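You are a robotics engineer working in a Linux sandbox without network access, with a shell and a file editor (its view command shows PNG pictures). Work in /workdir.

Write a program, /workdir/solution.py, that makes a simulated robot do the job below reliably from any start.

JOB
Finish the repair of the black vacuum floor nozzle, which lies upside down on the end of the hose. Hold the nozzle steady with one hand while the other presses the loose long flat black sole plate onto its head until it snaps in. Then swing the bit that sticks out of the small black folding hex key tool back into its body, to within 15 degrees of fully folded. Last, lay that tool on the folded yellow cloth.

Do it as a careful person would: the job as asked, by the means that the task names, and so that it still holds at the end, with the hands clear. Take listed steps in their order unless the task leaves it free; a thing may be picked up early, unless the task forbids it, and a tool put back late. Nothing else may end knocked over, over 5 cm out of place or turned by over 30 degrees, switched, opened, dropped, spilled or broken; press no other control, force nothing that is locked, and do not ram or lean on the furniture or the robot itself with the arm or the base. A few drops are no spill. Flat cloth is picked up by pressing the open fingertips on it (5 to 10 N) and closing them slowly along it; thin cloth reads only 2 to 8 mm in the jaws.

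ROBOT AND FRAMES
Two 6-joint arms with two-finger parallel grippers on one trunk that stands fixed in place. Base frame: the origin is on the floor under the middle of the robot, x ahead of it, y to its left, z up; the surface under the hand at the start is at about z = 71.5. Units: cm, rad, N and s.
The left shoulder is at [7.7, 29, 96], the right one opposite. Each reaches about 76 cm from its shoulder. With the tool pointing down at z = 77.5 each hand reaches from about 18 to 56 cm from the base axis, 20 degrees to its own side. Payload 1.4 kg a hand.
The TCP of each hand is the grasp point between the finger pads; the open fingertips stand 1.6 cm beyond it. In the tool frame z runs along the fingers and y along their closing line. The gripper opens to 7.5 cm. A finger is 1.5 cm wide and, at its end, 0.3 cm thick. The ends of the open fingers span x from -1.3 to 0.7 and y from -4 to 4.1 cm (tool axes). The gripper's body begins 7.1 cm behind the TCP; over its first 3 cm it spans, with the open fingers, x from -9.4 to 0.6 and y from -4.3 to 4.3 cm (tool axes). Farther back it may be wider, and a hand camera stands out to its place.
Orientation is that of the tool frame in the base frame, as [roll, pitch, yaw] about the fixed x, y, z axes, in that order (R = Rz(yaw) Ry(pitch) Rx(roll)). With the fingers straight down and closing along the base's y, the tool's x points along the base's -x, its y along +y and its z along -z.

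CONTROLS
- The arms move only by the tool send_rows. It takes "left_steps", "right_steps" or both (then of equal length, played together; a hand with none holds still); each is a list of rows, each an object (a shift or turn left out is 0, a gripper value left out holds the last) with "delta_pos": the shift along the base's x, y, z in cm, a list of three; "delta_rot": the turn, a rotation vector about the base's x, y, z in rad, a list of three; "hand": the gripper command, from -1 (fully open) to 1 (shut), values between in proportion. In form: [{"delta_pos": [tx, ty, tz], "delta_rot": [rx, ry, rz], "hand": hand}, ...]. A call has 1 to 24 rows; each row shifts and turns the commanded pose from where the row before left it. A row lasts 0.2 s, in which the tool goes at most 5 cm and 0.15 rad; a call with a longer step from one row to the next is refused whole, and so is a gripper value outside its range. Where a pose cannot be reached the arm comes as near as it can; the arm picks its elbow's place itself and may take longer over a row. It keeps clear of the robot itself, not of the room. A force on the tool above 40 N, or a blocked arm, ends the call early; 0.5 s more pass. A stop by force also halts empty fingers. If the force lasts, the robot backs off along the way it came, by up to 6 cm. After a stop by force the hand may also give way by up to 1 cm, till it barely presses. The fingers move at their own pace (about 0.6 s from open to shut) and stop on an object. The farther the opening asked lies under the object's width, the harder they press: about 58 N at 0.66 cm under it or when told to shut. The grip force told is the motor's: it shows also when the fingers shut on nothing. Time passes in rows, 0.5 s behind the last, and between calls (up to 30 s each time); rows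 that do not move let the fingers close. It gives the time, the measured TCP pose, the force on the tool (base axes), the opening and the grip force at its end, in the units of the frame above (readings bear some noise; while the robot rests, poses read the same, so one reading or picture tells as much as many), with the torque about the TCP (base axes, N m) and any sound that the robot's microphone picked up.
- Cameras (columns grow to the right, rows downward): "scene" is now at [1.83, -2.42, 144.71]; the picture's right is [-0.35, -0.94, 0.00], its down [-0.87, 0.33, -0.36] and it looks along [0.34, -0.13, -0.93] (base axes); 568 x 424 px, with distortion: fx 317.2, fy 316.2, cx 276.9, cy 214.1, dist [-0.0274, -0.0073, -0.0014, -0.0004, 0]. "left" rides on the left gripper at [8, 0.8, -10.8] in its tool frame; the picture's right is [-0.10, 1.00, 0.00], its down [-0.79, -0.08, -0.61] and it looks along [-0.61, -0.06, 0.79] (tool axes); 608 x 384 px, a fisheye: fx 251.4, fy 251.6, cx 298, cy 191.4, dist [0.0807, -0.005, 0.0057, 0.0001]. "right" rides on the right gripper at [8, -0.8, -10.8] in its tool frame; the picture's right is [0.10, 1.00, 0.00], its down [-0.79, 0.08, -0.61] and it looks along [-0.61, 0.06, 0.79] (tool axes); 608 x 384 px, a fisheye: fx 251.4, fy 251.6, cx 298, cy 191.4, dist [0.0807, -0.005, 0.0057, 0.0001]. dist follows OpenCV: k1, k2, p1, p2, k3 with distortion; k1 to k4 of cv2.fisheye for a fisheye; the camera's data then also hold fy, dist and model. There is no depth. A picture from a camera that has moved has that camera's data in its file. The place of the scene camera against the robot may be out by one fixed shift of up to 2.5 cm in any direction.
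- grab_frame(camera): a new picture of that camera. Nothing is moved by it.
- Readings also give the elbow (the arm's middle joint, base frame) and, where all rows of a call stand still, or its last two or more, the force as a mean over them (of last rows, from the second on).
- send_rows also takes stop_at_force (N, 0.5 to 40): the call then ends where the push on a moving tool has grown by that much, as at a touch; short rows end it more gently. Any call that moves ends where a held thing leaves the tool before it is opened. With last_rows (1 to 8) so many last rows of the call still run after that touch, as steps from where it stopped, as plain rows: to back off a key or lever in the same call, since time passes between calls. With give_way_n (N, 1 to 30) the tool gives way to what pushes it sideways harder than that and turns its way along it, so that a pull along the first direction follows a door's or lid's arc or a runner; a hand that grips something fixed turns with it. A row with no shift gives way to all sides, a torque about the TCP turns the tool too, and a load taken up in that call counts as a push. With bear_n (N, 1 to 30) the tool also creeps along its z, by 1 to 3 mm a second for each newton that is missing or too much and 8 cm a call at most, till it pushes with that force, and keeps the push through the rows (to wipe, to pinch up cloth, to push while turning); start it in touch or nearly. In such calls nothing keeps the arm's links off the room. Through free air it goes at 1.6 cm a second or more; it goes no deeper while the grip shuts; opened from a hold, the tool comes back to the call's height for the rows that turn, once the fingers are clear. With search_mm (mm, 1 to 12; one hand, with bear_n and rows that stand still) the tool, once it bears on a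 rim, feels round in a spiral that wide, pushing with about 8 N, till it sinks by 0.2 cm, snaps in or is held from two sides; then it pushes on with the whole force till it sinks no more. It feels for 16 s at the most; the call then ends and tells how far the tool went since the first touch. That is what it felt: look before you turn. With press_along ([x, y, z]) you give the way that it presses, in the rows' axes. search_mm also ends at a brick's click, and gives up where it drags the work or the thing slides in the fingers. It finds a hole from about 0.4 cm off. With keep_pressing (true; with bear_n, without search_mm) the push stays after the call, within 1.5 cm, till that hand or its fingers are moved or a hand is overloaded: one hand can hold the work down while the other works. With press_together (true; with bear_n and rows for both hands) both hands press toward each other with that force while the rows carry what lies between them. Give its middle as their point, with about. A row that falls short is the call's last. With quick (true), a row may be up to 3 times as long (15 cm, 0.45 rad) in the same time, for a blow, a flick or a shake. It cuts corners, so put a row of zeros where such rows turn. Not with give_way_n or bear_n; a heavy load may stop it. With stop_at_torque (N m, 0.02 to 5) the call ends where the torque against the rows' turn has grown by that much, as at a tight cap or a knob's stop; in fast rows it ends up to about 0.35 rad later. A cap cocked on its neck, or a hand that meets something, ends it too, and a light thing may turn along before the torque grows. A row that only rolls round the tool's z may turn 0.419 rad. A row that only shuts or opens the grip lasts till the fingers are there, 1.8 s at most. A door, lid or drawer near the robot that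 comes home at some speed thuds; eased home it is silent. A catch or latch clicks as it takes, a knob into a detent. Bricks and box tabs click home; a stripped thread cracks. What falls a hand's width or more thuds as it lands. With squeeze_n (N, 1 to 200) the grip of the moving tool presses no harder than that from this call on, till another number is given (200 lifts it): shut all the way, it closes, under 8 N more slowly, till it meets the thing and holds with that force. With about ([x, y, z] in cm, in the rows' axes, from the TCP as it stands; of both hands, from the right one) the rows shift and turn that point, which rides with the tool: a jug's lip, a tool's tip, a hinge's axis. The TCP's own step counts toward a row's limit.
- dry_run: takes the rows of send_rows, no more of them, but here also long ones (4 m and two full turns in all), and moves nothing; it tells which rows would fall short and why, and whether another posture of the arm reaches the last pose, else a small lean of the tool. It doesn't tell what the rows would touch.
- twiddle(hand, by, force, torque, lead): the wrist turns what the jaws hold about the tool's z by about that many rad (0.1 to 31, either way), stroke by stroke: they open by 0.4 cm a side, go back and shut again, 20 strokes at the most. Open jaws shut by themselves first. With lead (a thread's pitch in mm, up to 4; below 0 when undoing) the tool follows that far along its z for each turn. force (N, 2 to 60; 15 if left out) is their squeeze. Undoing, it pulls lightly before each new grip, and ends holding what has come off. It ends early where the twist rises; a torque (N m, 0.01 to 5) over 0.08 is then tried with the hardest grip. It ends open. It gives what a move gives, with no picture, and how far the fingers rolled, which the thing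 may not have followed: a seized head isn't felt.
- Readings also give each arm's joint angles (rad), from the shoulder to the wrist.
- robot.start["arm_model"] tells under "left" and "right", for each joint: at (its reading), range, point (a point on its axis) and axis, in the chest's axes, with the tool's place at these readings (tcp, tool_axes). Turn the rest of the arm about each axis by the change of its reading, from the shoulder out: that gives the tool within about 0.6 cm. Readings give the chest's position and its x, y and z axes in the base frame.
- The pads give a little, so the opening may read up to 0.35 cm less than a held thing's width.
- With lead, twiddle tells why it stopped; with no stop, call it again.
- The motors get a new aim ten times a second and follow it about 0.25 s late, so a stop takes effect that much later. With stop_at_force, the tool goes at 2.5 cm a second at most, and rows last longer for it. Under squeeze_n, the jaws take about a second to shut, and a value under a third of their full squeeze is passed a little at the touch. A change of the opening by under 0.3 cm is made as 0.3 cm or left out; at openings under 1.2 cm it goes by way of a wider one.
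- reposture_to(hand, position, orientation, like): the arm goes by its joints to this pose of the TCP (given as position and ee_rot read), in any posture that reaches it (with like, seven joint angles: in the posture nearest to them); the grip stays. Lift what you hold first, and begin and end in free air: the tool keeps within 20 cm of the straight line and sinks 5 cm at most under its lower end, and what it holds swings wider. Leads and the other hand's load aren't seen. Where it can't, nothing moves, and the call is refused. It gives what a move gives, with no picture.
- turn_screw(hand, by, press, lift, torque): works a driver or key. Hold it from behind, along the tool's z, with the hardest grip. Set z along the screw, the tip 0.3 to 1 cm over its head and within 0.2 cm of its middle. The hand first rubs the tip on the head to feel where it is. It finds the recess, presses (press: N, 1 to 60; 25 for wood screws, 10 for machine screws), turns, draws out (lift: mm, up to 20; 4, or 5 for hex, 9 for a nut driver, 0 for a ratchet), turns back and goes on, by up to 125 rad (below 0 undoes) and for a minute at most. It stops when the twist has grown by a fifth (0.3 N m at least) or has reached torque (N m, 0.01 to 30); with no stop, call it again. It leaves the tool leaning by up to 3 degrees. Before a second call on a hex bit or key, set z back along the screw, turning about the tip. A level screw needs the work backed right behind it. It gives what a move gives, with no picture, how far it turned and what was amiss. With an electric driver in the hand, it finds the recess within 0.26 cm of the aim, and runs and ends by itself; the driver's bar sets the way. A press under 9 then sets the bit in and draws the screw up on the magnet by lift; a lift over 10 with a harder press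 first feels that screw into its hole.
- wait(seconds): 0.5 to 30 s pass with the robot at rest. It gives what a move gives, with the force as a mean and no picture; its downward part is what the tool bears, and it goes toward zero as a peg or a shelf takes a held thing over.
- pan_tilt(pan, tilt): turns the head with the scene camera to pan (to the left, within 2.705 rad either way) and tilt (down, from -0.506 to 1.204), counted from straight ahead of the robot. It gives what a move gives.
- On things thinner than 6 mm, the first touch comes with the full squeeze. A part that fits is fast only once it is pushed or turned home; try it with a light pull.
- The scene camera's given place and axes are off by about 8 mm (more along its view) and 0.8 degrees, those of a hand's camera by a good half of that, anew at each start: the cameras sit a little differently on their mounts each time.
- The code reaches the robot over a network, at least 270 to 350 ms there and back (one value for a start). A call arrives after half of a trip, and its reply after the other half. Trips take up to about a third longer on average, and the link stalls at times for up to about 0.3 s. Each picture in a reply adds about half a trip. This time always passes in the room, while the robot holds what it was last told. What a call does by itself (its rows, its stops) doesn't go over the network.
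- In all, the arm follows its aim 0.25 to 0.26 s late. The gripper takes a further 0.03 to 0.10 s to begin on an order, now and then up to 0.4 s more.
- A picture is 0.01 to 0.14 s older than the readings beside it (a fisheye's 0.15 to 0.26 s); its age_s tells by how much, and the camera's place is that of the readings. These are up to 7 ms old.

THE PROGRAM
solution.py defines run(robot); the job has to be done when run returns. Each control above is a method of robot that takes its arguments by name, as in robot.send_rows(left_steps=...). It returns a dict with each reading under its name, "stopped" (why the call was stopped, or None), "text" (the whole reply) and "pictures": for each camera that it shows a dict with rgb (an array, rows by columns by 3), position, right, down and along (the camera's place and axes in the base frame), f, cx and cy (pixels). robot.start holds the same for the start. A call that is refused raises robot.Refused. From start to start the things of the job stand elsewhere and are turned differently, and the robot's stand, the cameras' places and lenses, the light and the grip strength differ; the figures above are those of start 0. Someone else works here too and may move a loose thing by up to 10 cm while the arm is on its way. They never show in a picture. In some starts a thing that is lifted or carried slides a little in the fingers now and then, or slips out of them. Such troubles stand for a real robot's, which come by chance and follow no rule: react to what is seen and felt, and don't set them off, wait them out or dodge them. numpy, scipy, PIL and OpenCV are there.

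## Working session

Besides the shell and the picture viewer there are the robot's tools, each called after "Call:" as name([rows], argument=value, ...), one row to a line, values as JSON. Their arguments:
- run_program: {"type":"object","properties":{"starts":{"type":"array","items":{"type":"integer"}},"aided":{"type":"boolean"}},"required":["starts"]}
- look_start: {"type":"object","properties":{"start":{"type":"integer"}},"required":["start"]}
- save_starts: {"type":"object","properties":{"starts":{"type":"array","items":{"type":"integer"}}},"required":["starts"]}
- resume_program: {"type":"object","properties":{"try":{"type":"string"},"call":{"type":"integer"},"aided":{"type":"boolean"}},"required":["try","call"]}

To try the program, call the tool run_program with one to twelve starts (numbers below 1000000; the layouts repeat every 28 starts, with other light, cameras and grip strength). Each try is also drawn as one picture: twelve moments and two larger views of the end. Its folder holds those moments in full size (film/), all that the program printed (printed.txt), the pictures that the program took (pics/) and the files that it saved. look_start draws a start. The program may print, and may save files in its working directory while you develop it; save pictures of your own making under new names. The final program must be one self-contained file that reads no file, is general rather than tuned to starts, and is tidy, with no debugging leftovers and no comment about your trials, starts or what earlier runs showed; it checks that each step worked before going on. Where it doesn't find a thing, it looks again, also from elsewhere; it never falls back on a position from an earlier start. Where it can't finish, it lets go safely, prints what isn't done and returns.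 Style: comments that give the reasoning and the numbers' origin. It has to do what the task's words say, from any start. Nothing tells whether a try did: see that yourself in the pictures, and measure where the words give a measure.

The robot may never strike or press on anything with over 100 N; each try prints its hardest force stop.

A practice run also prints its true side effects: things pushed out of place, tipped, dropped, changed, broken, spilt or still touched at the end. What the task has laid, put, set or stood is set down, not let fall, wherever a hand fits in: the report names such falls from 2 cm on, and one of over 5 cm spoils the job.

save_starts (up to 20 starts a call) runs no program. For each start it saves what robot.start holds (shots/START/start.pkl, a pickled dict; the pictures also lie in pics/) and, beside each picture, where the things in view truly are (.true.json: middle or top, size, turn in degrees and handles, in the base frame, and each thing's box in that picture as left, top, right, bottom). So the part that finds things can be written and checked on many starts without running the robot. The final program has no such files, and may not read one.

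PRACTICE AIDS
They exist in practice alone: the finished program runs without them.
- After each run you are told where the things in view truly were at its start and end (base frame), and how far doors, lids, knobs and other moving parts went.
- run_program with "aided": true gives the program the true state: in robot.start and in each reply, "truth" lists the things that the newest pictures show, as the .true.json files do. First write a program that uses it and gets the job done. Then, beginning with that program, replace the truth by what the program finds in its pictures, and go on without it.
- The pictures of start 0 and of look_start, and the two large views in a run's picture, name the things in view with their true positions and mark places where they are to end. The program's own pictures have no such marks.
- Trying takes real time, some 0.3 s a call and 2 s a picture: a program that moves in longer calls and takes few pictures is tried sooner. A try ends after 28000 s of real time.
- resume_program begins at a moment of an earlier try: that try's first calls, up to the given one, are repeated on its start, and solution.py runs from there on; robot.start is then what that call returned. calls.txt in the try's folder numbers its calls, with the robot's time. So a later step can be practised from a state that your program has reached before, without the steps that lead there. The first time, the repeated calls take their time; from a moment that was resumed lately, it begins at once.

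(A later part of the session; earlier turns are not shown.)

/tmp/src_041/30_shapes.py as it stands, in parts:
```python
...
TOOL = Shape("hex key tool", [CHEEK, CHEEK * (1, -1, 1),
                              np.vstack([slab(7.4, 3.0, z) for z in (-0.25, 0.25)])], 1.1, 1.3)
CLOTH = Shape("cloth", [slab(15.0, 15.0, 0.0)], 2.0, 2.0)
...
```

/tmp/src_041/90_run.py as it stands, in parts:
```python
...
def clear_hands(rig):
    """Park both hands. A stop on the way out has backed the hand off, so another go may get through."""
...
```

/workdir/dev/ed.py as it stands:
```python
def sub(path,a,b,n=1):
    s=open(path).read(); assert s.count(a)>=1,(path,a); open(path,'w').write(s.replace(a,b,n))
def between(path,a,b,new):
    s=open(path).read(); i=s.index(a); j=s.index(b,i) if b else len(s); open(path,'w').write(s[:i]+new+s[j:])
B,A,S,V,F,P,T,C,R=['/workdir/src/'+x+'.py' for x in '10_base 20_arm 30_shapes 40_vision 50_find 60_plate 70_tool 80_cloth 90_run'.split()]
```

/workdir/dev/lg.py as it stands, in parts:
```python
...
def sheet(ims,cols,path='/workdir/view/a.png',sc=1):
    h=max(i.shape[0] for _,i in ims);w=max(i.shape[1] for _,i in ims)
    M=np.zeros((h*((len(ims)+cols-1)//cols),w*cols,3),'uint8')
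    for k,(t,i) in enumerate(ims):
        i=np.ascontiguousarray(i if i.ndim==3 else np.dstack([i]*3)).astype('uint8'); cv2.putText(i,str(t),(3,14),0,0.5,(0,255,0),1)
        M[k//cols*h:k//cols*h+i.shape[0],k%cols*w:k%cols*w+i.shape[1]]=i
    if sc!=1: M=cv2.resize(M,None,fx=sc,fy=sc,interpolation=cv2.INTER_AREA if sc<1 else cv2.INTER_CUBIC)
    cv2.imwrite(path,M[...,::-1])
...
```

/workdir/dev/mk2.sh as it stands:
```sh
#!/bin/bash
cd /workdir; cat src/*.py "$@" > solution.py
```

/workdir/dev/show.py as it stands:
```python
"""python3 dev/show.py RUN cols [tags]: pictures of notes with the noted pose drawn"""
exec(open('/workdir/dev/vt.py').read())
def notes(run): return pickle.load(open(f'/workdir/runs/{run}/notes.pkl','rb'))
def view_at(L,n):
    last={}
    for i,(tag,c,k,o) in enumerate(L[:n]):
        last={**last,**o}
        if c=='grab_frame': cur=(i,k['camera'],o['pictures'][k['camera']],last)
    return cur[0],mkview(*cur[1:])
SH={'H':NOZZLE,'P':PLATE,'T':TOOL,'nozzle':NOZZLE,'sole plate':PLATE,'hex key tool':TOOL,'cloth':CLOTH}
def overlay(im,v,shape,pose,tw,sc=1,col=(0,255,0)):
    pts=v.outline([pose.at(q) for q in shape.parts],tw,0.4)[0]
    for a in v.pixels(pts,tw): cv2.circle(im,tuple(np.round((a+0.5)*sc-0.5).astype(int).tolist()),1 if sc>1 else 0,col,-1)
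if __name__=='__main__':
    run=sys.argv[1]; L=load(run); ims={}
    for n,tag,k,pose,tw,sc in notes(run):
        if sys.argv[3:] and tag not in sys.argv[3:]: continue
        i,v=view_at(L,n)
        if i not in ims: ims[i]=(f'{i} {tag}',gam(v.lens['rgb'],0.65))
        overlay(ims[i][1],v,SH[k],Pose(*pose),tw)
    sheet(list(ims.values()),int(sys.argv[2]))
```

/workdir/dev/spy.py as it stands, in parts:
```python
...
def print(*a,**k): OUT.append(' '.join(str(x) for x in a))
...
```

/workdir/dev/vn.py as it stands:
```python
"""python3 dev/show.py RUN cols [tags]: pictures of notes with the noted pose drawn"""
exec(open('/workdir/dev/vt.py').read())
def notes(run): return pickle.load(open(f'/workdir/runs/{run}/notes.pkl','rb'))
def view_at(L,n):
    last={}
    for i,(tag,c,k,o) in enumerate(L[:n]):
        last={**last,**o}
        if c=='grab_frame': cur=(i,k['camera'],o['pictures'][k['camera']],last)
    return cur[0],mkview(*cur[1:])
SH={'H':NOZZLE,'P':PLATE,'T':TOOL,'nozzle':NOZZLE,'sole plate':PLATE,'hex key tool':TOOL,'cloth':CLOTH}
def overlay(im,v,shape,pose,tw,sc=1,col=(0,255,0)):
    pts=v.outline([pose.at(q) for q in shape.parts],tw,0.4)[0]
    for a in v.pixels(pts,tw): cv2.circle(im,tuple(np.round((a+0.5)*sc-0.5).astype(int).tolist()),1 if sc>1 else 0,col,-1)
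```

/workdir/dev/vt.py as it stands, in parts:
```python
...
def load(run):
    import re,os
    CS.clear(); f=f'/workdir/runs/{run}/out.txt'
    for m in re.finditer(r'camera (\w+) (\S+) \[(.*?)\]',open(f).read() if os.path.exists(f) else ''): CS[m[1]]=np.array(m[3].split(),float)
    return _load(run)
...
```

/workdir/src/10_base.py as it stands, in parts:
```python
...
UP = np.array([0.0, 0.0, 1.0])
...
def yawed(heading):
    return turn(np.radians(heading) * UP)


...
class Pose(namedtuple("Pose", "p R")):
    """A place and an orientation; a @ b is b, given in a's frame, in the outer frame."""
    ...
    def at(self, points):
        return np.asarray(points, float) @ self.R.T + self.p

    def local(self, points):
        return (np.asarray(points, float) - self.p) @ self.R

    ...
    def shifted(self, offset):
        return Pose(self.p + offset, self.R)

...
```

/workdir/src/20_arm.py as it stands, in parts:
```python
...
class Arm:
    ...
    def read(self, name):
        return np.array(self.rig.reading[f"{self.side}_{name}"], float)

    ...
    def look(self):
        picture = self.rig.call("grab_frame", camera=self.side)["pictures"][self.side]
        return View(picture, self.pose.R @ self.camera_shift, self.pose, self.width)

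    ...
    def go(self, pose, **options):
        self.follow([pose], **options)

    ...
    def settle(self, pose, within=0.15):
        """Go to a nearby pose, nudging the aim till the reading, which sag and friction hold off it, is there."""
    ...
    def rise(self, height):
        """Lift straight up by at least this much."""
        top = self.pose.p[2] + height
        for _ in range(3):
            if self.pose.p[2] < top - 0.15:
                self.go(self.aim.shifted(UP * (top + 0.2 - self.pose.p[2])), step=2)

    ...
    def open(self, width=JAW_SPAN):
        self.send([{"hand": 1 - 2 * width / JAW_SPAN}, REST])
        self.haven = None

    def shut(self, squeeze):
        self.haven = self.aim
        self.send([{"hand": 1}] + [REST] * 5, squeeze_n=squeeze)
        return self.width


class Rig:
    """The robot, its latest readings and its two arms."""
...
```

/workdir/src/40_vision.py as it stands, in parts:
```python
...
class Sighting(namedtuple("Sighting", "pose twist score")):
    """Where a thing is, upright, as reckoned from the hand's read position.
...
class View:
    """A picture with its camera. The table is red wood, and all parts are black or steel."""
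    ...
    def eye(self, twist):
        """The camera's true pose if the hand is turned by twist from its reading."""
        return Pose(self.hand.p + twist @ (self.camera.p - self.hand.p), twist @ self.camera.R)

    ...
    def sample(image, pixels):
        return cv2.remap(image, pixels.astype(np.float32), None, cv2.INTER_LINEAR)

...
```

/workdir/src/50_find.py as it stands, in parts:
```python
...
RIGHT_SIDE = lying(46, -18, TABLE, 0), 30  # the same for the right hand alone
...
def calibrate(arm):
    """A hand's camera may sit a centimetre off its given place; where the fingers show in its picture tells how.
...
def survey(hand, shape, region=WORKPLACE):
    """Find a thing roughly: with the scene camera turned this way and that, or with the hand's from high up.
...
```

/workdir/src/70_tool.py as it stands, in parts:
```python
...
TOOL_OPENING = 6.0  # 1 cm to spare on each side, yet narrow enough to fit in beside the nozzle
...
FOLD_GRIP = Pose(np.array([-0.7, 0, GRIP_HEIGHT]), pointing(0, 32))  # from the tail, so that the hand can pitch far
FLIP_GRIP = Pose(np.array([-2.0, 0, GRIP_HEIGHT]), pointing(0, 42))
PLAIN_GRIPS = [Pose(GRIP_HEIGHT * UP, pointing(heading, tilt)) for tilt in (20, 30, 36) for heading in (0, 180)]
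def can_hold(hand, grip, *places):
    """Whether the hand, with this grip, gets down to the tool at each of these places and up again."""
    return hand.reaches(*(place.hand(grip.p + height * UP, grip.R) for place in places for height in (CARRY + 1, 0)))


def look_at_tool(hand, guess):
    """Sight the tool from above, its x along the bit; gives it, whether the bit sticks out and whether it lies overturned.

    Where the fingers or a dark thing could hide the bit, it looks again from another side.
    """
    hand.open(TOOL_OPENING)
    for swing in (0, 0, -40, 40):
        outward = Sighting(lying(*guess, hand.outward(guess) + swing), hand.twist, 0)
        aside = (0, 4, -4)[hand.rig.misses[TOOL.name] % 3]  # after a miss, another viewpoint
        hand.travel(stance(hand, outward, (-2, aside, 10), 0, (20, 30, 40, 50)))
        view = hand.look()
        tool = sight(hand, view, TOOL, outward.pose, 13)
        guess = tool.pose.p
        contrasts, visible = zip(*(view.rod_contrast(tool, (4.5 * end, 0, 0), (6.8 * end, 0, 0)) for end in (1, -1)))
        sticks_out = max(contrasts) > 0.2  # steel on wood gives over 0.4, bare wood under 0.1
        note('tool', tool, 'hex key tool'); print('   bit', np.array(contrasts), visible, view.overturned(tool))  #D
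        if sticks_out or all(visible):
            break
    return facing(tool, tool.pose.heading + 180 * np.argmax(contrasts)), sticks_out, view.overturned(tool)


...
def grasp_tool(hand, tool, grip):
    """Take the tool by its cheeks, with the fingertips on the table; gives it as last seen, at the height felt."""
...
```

View /workdir/view/a.png

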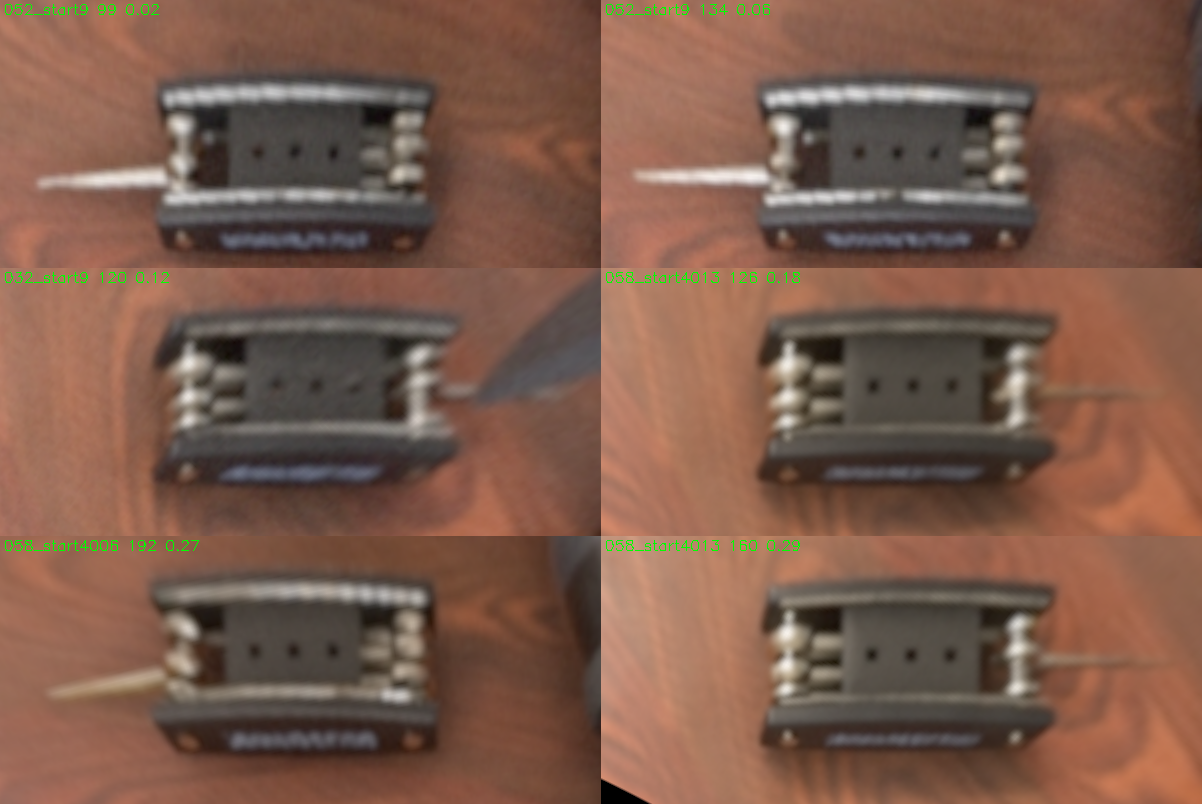

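```bash
cd /workdir; cat > /tmp/b3.py <<'E'
exec(open('/workdir/dev/vn.py').read())
D=[d for d in pickle.load(open('/tmp/bitset.pkl','rb')) if not d[0].startswith(('049','05'+'0','051','052','053','054','055','056','057','058_start4010','030'))]
def mk(d):
    run,i,lens,hand,cam,w,pose,tw,now=d
    hand=Pose(*hand); v=View(lens,np.array(cam[0])-lens['position'],hand,w)
    return v,Sighting(Pose(*pose),tw,1)
def feats(self,sighting,start,end):
    red, green, blue = self.rgb.transpose(2, 0, 1)
    warmth = (red - blue) / (red + blue + 20) / ((self.wood_colour[0] - self.wood_colour[2]) / (self.wood_colour[0] + self.wood_colour[2] + 20))
    line = sighting.pose.at(np.linspace(start, end, 12))
    pixels = self.pixels(line, sighting.twist)
    along = pixels[-1] - pixels[0]
    step = np.array([-along[1], along[0]]) / (np.linalg.norm(along) + 1e-9)
    step *= 0.1 * self.lens["f"] / np.linalg.norm(line.mean(axis=0) - self.eye(sighting.twist).p)
    strip = pixels[:, None] + np.arange(-12, 13)[:, None] * step
    out=[]
    fr=self.sample(self.free, strip)
    for img in (warmth,np.log(red+5),-np.log(red+5),self.ground):
        values=self.sample(img,strip)
        ridge = np.minimum(values[:, :-10], values[:, 10:]) - values[:, 5:-5]
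        ridge*=fr[:, :-10]*fr[:, 10:]*fr[:,5:-5]
        out.append(np.median(ridge,axis=0).max())
    return out+[np.percentile(self.sample(warmth,strip)*fr,15)>0.5]
O=[];F=[]
for d in D:
    v,s=mk(d)
    f=np.array([feats(v,s,(4.5*e,0,0),(6.8*e,0,0)) for e in (1,-1)])
    if d[-1]>150:
        k=f[:,0].argmax(); O.append((f[k],d[0],d[1])); F.append((f[1-k],d[0],d[1]))
    elif d[-1]<30: F+= [(x,d[0],d[1]) for x in f]
for x in sorted(O,key=lambda x:x[0][0])[:14]: print(x)
A=np.array([x[0] for x in F]); print(A.max(0),np.percentile(A,[99,95,50],axis=0))
E
python3 /tmp/b3.py
```

```text
(array([0.02, 0.  , 0.1 , 0.01, 0.  ], dtype=float32), '033_start9', 118)
(array([0.16, 0.  , 0.11, 0.1 , 0.  ], dtype=float32), '032_start9', 120)
(array([0.18, 0.13, 0.02, 0.12, 1.  ], dtype=float32), '058_start4013', 126)
(array([0.27, 0.08, 0.27, 0.08, 1.  ], dtype=float32), '058_start4006', 192)
(array([0.29, 0.11, 0.03, 0.13, 1.  ], dtype=float32), '058_start4013', 160)
(array([ 0.31,  0.03, -0.04,  0.12,  1.  ], dtype=float32), '035_start6', 99)
(array([0.31, 0.13, 0.08, 0.18, 1.  ], dtype=float32), '032_start9', 105)
(array([ 0.34,  0.09, -0.04,  0.17,  1.  ], dtype=float32), '041_start3002', 107)
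(array([ 0.34,  0.02, -0.01,  0.17,  1.  ], dtype=float32), '033_start16', 102)
(array([0.35, 0.1 , 0.03, 0.17, 1.  ], dtype=float32), '058_start4013', 148)
(array([0.37, 0.06, 0.05, 0.16, 1.  ], dtype=float32), '033_start9', 104)
(array([ 0.37,  0.04, -0.05,  0.15,  1.  ], dtype=float32), '033_start6', 104)
(array([0.38, 0.1 , 0.25, 0.16, 1.  ], dtype=float32), '035_start8', 96)
(array([0.39, 0.01, 0.04, 0.14, 1.  ], dtype=float32), '036_start1019', 97)
[0.09 0.12 0.2  0.07 1.  ] [[0.08 0.08 0.16 0.05 1.  ]
 [0.06 0.06 0.1  0.03 1.  ]
 [0.01 0.02 0.   0.   1.  ]]
```

```bash
cd /workdir; python3 - <<'E'
exec(open('dev/ed.py').read())
sub(T,'''        sticks_out = max(contrasts) > 0.2  # steel on wood gives over 0.4, bare wood under 0.1
''','''        sticks_out = max(contrasts) > 0.14  # the bit gives 0.2 to 1, less the more it mirrors the wood; bare wood under 0.1
''',1)
sub(T,'''        if sticks_out or all(visible):
''','''        if max(contrasts) > 0.2 or max(contrasts) < 0.1 and all(visible):
''',1)
sub(T,"Where the fingers or a dark thing could hide the bit, it looks again from another side.","Where the bit is faint, or the fingers or a dark thing could hide it, it looks again from another side.",1)
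E
cat > /tmp/h1.py <<'E'
exec(open('/workdir/dev/vn.py').read())
pairs=[]
for d in sorted(glob.glob('/workdir/runs/05[5-9]*')):
    run=d.split('/')[-1]
    try: L=load(run); N=notes(run)
    except Exception: continue
    ref=None
    for i,(tag,c,k,o) in enumerate(L):
        if c!='grab_frame': continue
        if tag.startswith('carry_tool'): ref=i
        elif tag.startswith('check_hold') and ref:
            pt=[x for x in N if x[1]=='hold' and x[0]==i+1]
            a=view_at(L,ref+1)[1]; b=view_at(L,i+1)[1]
            def rel(i):
                o=L[i][3]; t=tru(o,'folding hex key tool') if 'truth' in o else None
                v=view_at(L,i+1)[1]
                return None if not t else v.hand.local(t['centre'])
            r0,r1=rel(ref),rel(i)
            pairs.append((run,ref,i,[(v.lens,np.array(v.camera.p)-v.lens['position'],tuple(v.hand)) for v in (a,b)],pt[0][3][0] if pt else None,r0,r1))
            print(run,ref,i,pt[0][3][0] if pt else None,r0,None if r1 is None else r1-r0)
pickle.dump(pairs,open('/workdir/dev/holdset.pkl','wb'))
E
python3 /tmp/h1.py
```

```text
058_start4001 183 187 [ 3.02 -0.   -1.17] [ 0.39 -0.02  0.67] [0.1  0.06 0.16]
058_start4001 183 189 [ 3.02 -0.   -1.17] [ 0.39 -0.02  0.67] [ 0.26  0.25 -0.15]
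058_start4001 217 220 [ 2.39  0.   -0.9 ] [-1.12  0.15  1.41] [ 0.29 -0.03  0.25]
058_start4001 254 257 [ 2.39  0.   -0.9 ] [-1.04  0.07  1.42] [0.06 0.03 0.03]
058_start4001 254 260 [ 2.39  0.   -0.9 ] [-1.04  0.07  1.42] [ 0.67  0.06 -0.38]
058_start4001 307 310 [ 3.18  0.   -0.62] [0.62 0.25 0.5 ] [ 0.05 -0.11  0.42]
058_start4001 307 312 [ 3.18  0.   -0.62] [0.62 0.25 0.5 ] [-0.32 -0.14  0.57]
058_start4003 283 286 [ 2.39  0.   -0.9 ] [ 0.18 -0.31  1.34] [0.1  0.06 0.09]
058_start4003 283 288 [ 2.39  0.   -0.9 ] [ 0.18 -0.31  1.34] [-1.49  0.18  0.56]
058_start4003 336 339 [ 3.18  0.   -0.62] [-0.89 -0.2   1.18] [0.01 0.07 0.13]
058_start4003 336 341 [ 3.18  0.   -0.62] [-0.89 -0.2   1.18] [ 1.12 -0.03 -0.13]
058_start4006 141 144 [ 3.18 -0.   -0.62] [0.64 0.38 0.33] [0.01 0.11 0.18]
058_start4006 141 146 [ 3.18 -0.   -0.62] [0.64 0.38 0.33] [-0.06  0.19  0.23]
058_start4006 176 179 [ 2.39  0.   -0.9 ] [-0.65 -0.12  1.48] [0.21 0.08 0.05]
058_start4006 208 211 [ 2.39  0.   -0.9 ] [-0.67 -0.21  1.44] [ 0.24  0.07 -0.03]
058_start4006 208 213 [ 2.39  0.   -0.9 ] [-0.67 -0.21  1.44] [0.08 0.18 0.15]
058_start4006 267 270 [ 3.18  0.   -0.62] [-0.47  0.07  1.05] [0.12 0.09 0.14]
058_start4006 267 272 [ 3.18  0.   -0.62] [-0.47  0.07  1.05] [ 0.54  0.07 -0.04]
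058_start4010 125 128 [ 3.18 -0.   -0.62] [-0.25 -0.29  0.98] [ 0.04 -0.05  0.07]
058_start4010 125 130 [ 3.18 -0.   -0.62] [-0.25 -0.29  0.98] [ 0.49  0.01 -0.26]
058_start4013 172 175 [ 2.88  0.   -1.48] [ 0.23 -0.13  0.24] [0.14 0.09 0.24]
058_start4013 172 178 [ 2.88  0.   -1.48] [ 0.23 -0.13  0.24] [ 0.5  -0.04  0.92]
058_start4013 211 214 [ 2.39  0.   -0.9 ] [-0.09 -0.14  1.06] [0.18 0.02 0.12]
058_start4013 211 216 [ 2.39  0.   -0.9 ] [-0.09 -0.14  1.06] [0.15 0.02 0.11]
058_start4013 269 272 [ 3.18  0.   -0.62] [ 0.26 -0.16  0.65] [0.16 0.05 0.09]
058_start4013 269 274 [ 3.18  0.   -0.62] [ 0.26 -0.16  0.65] [-0.06  0.23  0.28]
058_start4017 134 137 [ 3.18 -0.   -0.62] [ 0.64 -0.85  1.22] [ 0.16 -0.04  0.15]
058_start4017 134 139 [ 3.18 -0.   -0.62] [ 0.64 -0.85  1.22] [ 0.62  1.12 -0.28]
058_start4017 171 174 [ 2.39  0.   -0.9 ] [-1.68 -0.36  2.  ] [ 0.07 -0.07  0.1 ]
058_start4017 171 176 [ 2.39  0.   -0.9 ] [-1.68 -0.36  2.  ] [ 0.55 -0.07  0.39]
058_start4017 257 260 [ 3.18  0.   -0.62] [0.97 0.28 0.83] [ 0.03 -0.11  0.14]
058_start4017 257 262 [ 3.18  0.   -0.62] [0.97 0.28 0.83] [-0.35 -0.81  1.1 ]
058_start4020 123 126 [ 3.18 -0.   -0.62] [0.57 0.01 0.83] [ 0.1  -0.14  0.25]
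058_start4020 123 128 [ 3.18 -0.   -0.62] [0.57 0.01 0.83] [ 0.2   0.18 -0.12]
058_start4020 155 158 [ 2.39  0.   -0.9 ] [-0.73  0.04  0.87] [-0.06  0.02  0.19]
058_start4020 155 160 [ 2.39  0.   -0.9 ] [-0.73  0.04  0.87] [0.06 0.01 0.19]
058_start4020 205 208 [ 3.18  0.   -0.62] [-0.06  0.2   0.9 ] [ 0.14 -0.07  0.12]
058_start4020 205 210 [ 3.18  0.   -0.62] [-0.06  0.2   0.9 ] [ 0.02 -0.48  0.32]
058_start4022 111 114 [ 3.18 -0.   -0.62] [ 0.24 -0.34  0.7 ] [0.11 0.01 0.11]
058_start4022 111 116 [ 3.18 -0.   -0.62] [ 0.24 -0.34  0.7 ] [ 0.23  0.45 -0.  ]
058_start4022 149 152 [ 2.39  0.   -0.9 ] [-0.84 -0.06  1.22] [0.04 0.08 0.12]
058_start4022 149 154 [ 2.39  0.   -0.9 ] [-0.84 -0.06  1.22] [-0.   -0.04  0.18]
058_start4022 208 211 [ 3.18  0.   -0.62] [0.52 0.02 0.62] [ 0.05 -0.01  0.08]
058_start4022 208 213 [ 3.18  0.   -0.62] [0.52 0.02 0.62] [-0.21 -0.04  0.17]
```

```bash
cd /workdir; cat > /tmp/h2.py <<'E'
exec(open('/workdir/dev/vn.py').read())
P=pickle.load(open('/workdir/dev/holdset.pkl','rb'))
def mk(x): return View(x[0],x[1],Pose(*x[2]),4.05)
ims=[]
sel=[p for p in P if (p[0],p[2]) in (('058_start4013',175),('058_start4013',214),('058_start4013',274),('058_start4017',139),('058_start4003',288),('058_start4001',260))]
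for p in sel:
    for x in p[3]:
        v=mk(x); im=gam(v.lens['rgb'],0.7).copy()
        c=v.pixels(v.hand.at(p[4])); cv2.circle(im,tuple(np.round(c).astype(int).tolist()),2,(0,255,0),-1)
        ims.append((f'{p[0][4:]} {p[2]}',im[0:280,170:470]))
sheet(ims,4)
E
python3 /tmp/h2.py
```

```text
(no output)
```

View /workdir/view/a.png

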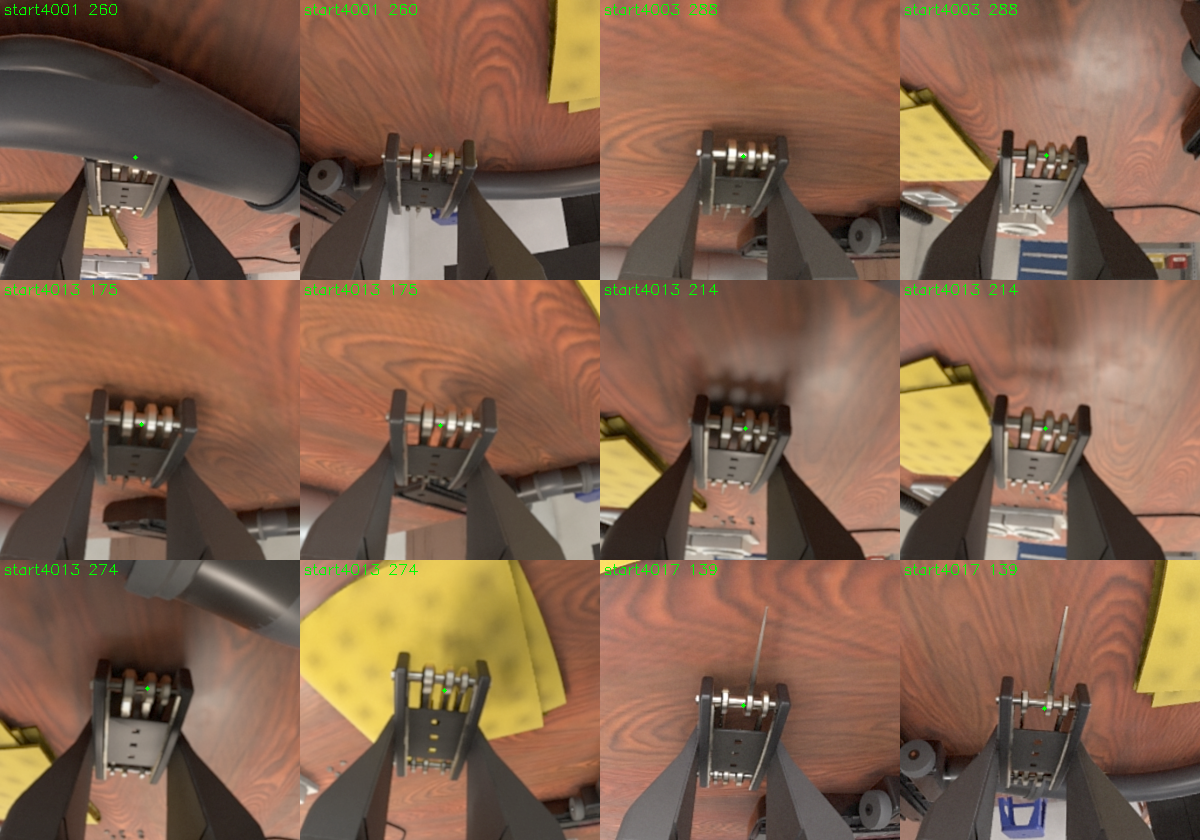

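```bash
cd /workdir; python3 dev/slides.py; cat dev/slips.py; python3 dev/slips.py 2>/dev/null | tail -30
```

```text
032_start0 right 116 120 travel<fold_on_table [-0.7  0.3  1.8] 85 4.05
032_start2 right 180 184 travel<fold_on_table [-0.   0.4 -1.6] 83 4.06
032_start5 right 147 148 rise<carry_tool [ 0.6 -0.   1. ] 0 4.05
032_start9 right 136 140 travel<fold_on_table [-0.4  0.4  0.9] 84 4.06
032_start9 right 242 246 travel<fold_on_table [-0.6  0.6  0.8] 96 4.06
032_start9 right 324 328 travel<fold_on_table [-0.4  0.2  1.1] 97 4.06
032_start9 right 405 408 travel<carry_tool [ 0.5 -0.5  0.8] 173 4.06
033_start16 right 158 165 settle<fold_on_table [ 0.4 -0.1  0.8] 88 4.06
033_start27 right 109 112 travel<carry_tool [-1.6  0.3  0.6] 4 4.06
033_start3 right 140 144 travel<fold_on_table [ 0.8  0.9 -1. ] 85 4.09
033_start6 right 163 166 travel<carry_tool [-0.4 -0.2  0.7] 2 4.08
033_start9 right 161 165 travel<fold_on_table [-0.2  0.4  1. ] 81 4.06
035_start12 right 191 195 travel<carry_tool [-0.4 -0.4  0.5] 4 4.06
035_start4 right 147 151 travel<fold_on_table [-0.5 -0.5  1.4] 86 4.05
035_start7 right 138 142 travel<carry_tool [-1.4  0.5  0.2] 5 4.06
035_start8 right 114 117 travel<carry_tool [-1.3 -0.5  0.8] 15 4.05
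036_start1010 right 268 272 travel<fold_on_table [ 0.1  0.5 -1.6] 83 4.06
036_start1015 right 121 124 travel<carry_tool [-1.3  0.5  0.2] 6 4.05
036_start1019 right 114 118 travel<carry_tool [0.1 0.2 0.9] 3 4.07
036_start17 right 118 121 travel<carry_tool [ 0.8  0.6 -0.2] 6 4.06
036_start17 right 153 156 travel<carry_tool [ 1.  -0.1 -0.4] 31 4.06
040_start13 right 115 118 travel<carry_tool [ 0.7  1.1 -0.2] 6 4.06
040_start13 right 144 148 travel<fold_on_table [ 0.9  0.5 -0.9] 86 4.06
040_start24 right 122 125 travel<carry_tool [-1.  -0.8  0.5] 22 4.07
040_start26 right 114 117 travel<carry_tool [-0.8  0.4  0.1] 3 4.06
041_start15 right 151 156 travel<fold_on_table [-0.4 -0.2  0.8] 78 4.07
041_start20 right 170 173 travel<carry_tool [ 0.4 -0.   0.8] 2 4.07
041_start25 right 150 153 travel<carry_tool [0.4 0.3 0.7] 9 4.04
041_start3003 right 117 120 travel<carry_tool [-1.3  0.5  0.3] 6 4.06
041_start3004 right 119 122 travel<carry_tool [-1.2 -0.5  0.9] 17 4.06
047_start25 left 165 175 rise<place_plate [ 0.8 -0.3  1.4] 6 5.44
051_start9 right 25 26 rise<carry_tool [0.8 0.1 1.5] 179 4.03
053_start9 right 93 94 rise<carry_tool [ 0.9 -0.2  1.6] 1 4.03
199
exec(open('/workdir/dev/vt.py').read())
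for d in sorted(glob.glob('/workdir/runs/0[3-9]*')):
    run=d.split('/')[-1]
    try: L=load(run)
    except Exception: continue
    for i,(tag,c,k,o) in enumerate(L):
        if 'left the tool' in str(o.get('stopped')):
            side='left' if 'left_steps' in k else 'right'; name='nozzle sole plate' if side=='left' else 'folding hex key tool'
            j=max(n for n in range(i) if L[n][0].startswith('shut') and side+'_steps' in L[n][2])
            after=[t for t in (tru(x[3],name) for x in L[i:i+40] if 'truth' in x[3]) if t]
            print(run,i,tag,'t+%.1f'%(o['t']-L[j][3]['t']),'moved',np.round(np.array(o[side+'_position'])-L[j][3][side+'_position'],1),o.get('heard'),[(t['centre'],t['tilt']) for t in after[:1]])
030_start21 155 rise<carry_tool t+2.0 moved [-0.7 -0.   3.5] None [([51.5, -24.4, 72.6], 1)]
030_start21 263 rise<carry_tool t+2.5 moved [-0.6 -0.1  3.1] None [([50.4, -20.4, 72.6], 1)]
032_start9 172 rise<carry_tool t+2.3 moved [-0.6 -0.3  3. ] None [([51.4, -10.6, 72.6], 179)]
033_start9 138 travel<carry_tool t+5.5 moved [-3.2 -9.   5.3] None [([56.0, -23.2, 72.6], 1)]
036_start1010 50 rise<place_plate t+9.5 moved [-2.6 -2.   3.1] None [([63.9, 9.5, 72.0], 0)]
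036_start1010 234 rise<carry_tool t+3.4 moved [-0.8 -0.4  4.9] None [([51.8, -16.9, 72.6], 1)]
040_start26 164 travel<carry_tool t+5.5 moved [-4.  -3.7  5.1] None [([44.8, -18.6, 72.6], 1)]
041_start20 54 rise<place_plate t+11.4 moved [-2.4 -1.8  3.1] None [([60.5, 13.5, 72.0], 0)]
041_start25 123 rise<carry_tool t+4.7 moved [-2.4 -0.4  4.9] None [([58.6, -18.6, 72.6], 1)]
047_start19 54 rise<place_plate t+11.8 moved [-1.9 -1.7  3.8] None [([60.8, 13.5, 72.0], 0)]
```

```bash
cd /workdir; cat > /tmp/h3.py <<'E'
exec(open('/workdir/dev/vn.py').read())
P=pickle.load(open('/workdir/dev/holdset.pkl','rb'))
def mk(x): return View(x[0],x[1],Pose(*x[2]),4.05)
def grip_of(pt):
    for g in [FOLD_GRIP,FLIP_GRIP]+PLAIN_GRIPS:
        if np.linalg.norm(g.local((-3.2*np.sign(g.R[0,2]),0,0))-pt)<0.01 and np.sign(g.R[0,2])>0: return g
xs=np.arange(-6.5,-1,0.1)
def prof(v,g):
    out=[]
    for side in (1,-1):
        pts=np.stack(np.broadcast_arrays(xs[:,None],side*np.linspace(1.4,2.0,7),0.0),-1)
        out.append(v.sample(v.ground,v.pixels(v.hand.at(g.local(pts)))).min(axis=1))
    return np.array(out)
def end(v,g):
    p=prof(v,g); return [xs[np.nonzero(np.r_[True,q[1:]>0.45])[0][-1]] for q in p]
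seen=set()
for p in P:
    g=grip_of(p[4]); a,b=map(mk,p[3])
    print(p[0],p[1],p[2],np.round(end(a,g),1),np.round(end(b,g),1))
L=load('053_start9')
for i,(tag,c,k,o) in enumerate(L):
    if c=='grab_frame' and i>85: print(i,tag,k)
E
python3 /tmp/h3.py; cat dev/r5.py dev/r4.py
```

```text
058_start4001 183 187 [-5.1 -5.1] [-5.1 -5. ]
058_start4001 183 189 [-5.1 -5.1] [-4.9 -4.8]
058_start4001 217 220 [-6.5 -6.5] [-4.8 -4.9]
058_start4001 254 257 [-6.5 -1.1] [-4.7 -4.9]
058_start4001 254 260 [-6.5 -1.1] [-4.7 -4.7]
058_start4001 307 310 [-4.6 -4.6] [-4.8 -4.8]
058_start4001 307 312 [-4.6 -4.6] [-5.  -4.9]
058_start4003 283 286 [-5.2 -5.1] [-5.2 -5.1]
058_start4003 283 288 [-5.2 -5.1] [-4.8 -5. ]
058_start4003 336 339 [-4.7 -4.4] [-4.2 -4.3]
058_start4003 336 341 [-4.7 -4.4] [-4.3 -4.3]
058_start4006 141 144 [-4.8 -4.8] [-4.8 -4.7]
058_start4006 141 146 [-4.8 -4.8] [-4.6 -4.8]
058_start4006 176 179 [-6.5 -6.5] [-5.5 -5.5]
058_start4006 208 211 [-5.9 -5.8] [-5.6 -5.6]
058_start4006 208 213 [-5.9 -5.8] [-5.7 -5.7]
058_start4006 267 270 [-4.8 -4.8] [-4.8 -4.7]
058_start4006 267 272 [-4.8 -4.8] [-4.9 -4.8]
058_start4010 125 128 [-4.4 -4.4] [-4.3 -4.3]
058_start4010 125 130 [-4.4 -4.4] [-3.5 -3.6]
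058_start4013 172 175 [-5.4 -5.4] [-5.5 -5.4]
058_start4013 172 178 [-5.4 -5.4] [-4.5 -5.7]
058_start4013 211 214 [-4.9 -5.5] [-4.9 -5.3]
058_start4013 211 216 [-4.9 -5.5] [-5.  -5.3]
058_start4013 269 272 [-4.5 -4.9] [-4.5 -4.5]
058_start4013 269 274 [-4.5 -4.9] [-4.5 -4.4]
058_start4017 134 137 [-4.8 -4.8] [-4.8 -4.7]
058_start4017 134 139 [-4.8 -4.8] [-4.8 -4.9]
058_start4017 171 174 [-6.5 -5.5] [-5.4 -5.4]
058_start4017 171 176 [-6.5 -5.5] [-5.8 -5.7]
058_start4017 257 260 [-4.8 -4.8] [-4.7 -4.8]
058_start4017 257 262 [-4.8 -4.8] [-4.9 -4.9]
058_start4020 123 126 [-4.8 -4.9] [-4.8 -4.9]
058_start4020 123 128 [-4.8 -4.9] [-4.9 -5. ]
058_start4020 155 158 [-5.4 -5.3] [-5.2 -5.2]
058_start4020 155 160 [-5.4 -5.3] [-5.2 -5.3]
058_start4020 205 208 [-4.3 -4.3] [-4.3 -4.3]
058_start4020 205 210 [-4.3 -4.3] [-4.2 -4.2]
058_start4022 111 114 [-4.6 -4.6] [-4.6 -4.5]
058_start4022 111 116 [-4.6 -4.6] [-4.7 -4.6]
058_start4022 149 152 [-6.5 -5.3] [-5.1 -5.1]
058_start4022 149 154 [-6.5 -5.3] [-5.1 -5.1]
058_start4022 208 211 [-4.7 -4.7] [-4.7 -4.6]
058_start4022 208 213 [-4.7 -4.7] [-4.6 -4.5]
88 last_look<grasp_tool {'camera': 'right'}
105 scan<survey {'camera': 'scene'}
107 scan<fold_bit {'camera': 'scene'}
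111 look_at_tool<fold_bit {'camera': 'right'}
122 last_look<grasp_tool {'camera': 'right'}
145 look_at_tool<fold_bit {'camera': 'right'}
148 last_look<touch_bridge {'camera': 'right'}

def dev_run(robot):
    rig=Rig(robot)
    rig.right.camera_shift=np.array([-0.87,0.14,-0.03])
    clear_hands(rig)
    for _ in range(3):
        try: fold_bit(rig); print('Done'); break
        except Slip as t: print('folding',t)
        except Trouble as t: print('folding',t); break
        clear_hands(rig)
    clear_hands(rig)

_let_in=let_in
def dev_run(robot):
    global let_in
    rig=Rig(robot); hand=rig.left
    DROP=[1.5,2.8,4.0,5.0][int(round(robot.start['left_position'][0]*100))%4]
    def slipping(hand,head,held,drop):
        global let_in
        let_in=_let_in
        over=head.hand(held.p+(0,DROP,drop+0.9),held.R)
        hand.settle(Pose(np.r_[hand.pose.p[:2], over.p[2]], over.R), within=0.3)
        hand.settle(over,within=0.3)
        hand.open(7.0); hand.look(); rel('dropped %.1f'%DROP); print(TRUTH['nozzle sole plate']['tilt'])
        raise Slip('test')
    let_in=slipping
    clear_hands(rig); get_ready(rig)
    for k in range(5):
        try: fit_plate(rig); print('Done'); break
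        except Trouble as t: print('snapping',t); hand.look(); rel('now'); print(TRUTH['nozzle sole plate']['tilt'])
        clear_hands(rig)
    clear_hands(rig)
```

```bash
cd /workdir; cat > dev/r6.py <<'E'

def dev_run(robot):
    rig=Rig(robot); hand=rig.right
    clear_hands(rig); calibrate(hand)
    cloth=survey(hand,CLOTH); rough=survey(hand,TOOL,RIGHT_SIDE)
    tool,_,_=look_at_tool(hand,rough.pose.p)
    grips=[g for g in [FOLD_GRIP]+PLAIN_GRIPS if can_hold(hand,g,tool)]
    SET=[]
    def snap(kind,g,d):
        v=hand.look(); t=TRUTH['folding hex key tool']
        SET.append((kind,tuple(g),d,v.lens,np.array(v.camera.p)-v.lens['position'],tuple(v.hand),hand.width,v.hand.local(t['centre']),t['tilt']))
    for g in grips[:2]:
        tool=grasp_tool(hand,tool,g); snap('ref',g,0); down=hand.aim; base=hand.pose
        hand.rise(4.3); snap('neg',g,0); hand.go(down,step=1)
        for d in (1.0,1.7):
            hand.open(4.8); hand.settle(base.shifted(d*UP),within=0.1); low=hand.aim; hand.shut(60)
            hand.rise(4.3-d); snap('pos',g,d)
            top=hand.aim
            hand.go(Pose(top.p+(-2,0,0),yawed(20)@top.R),rest=2); snap('pos',g,d); hand.go(top)
            hand.go(low,step=1)
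        hand.open(TOOL_OPENING); hand.rise(4.5)
        tool,_,_=look_at_tool(hand,tool.pose.p)
    pickle.dump(SET,open('set.pkl','wb'))
    clear_hands(rig)
E
dev/mk2.sh dev/spy.py dev/r6.py
```

```text
(no output)
```

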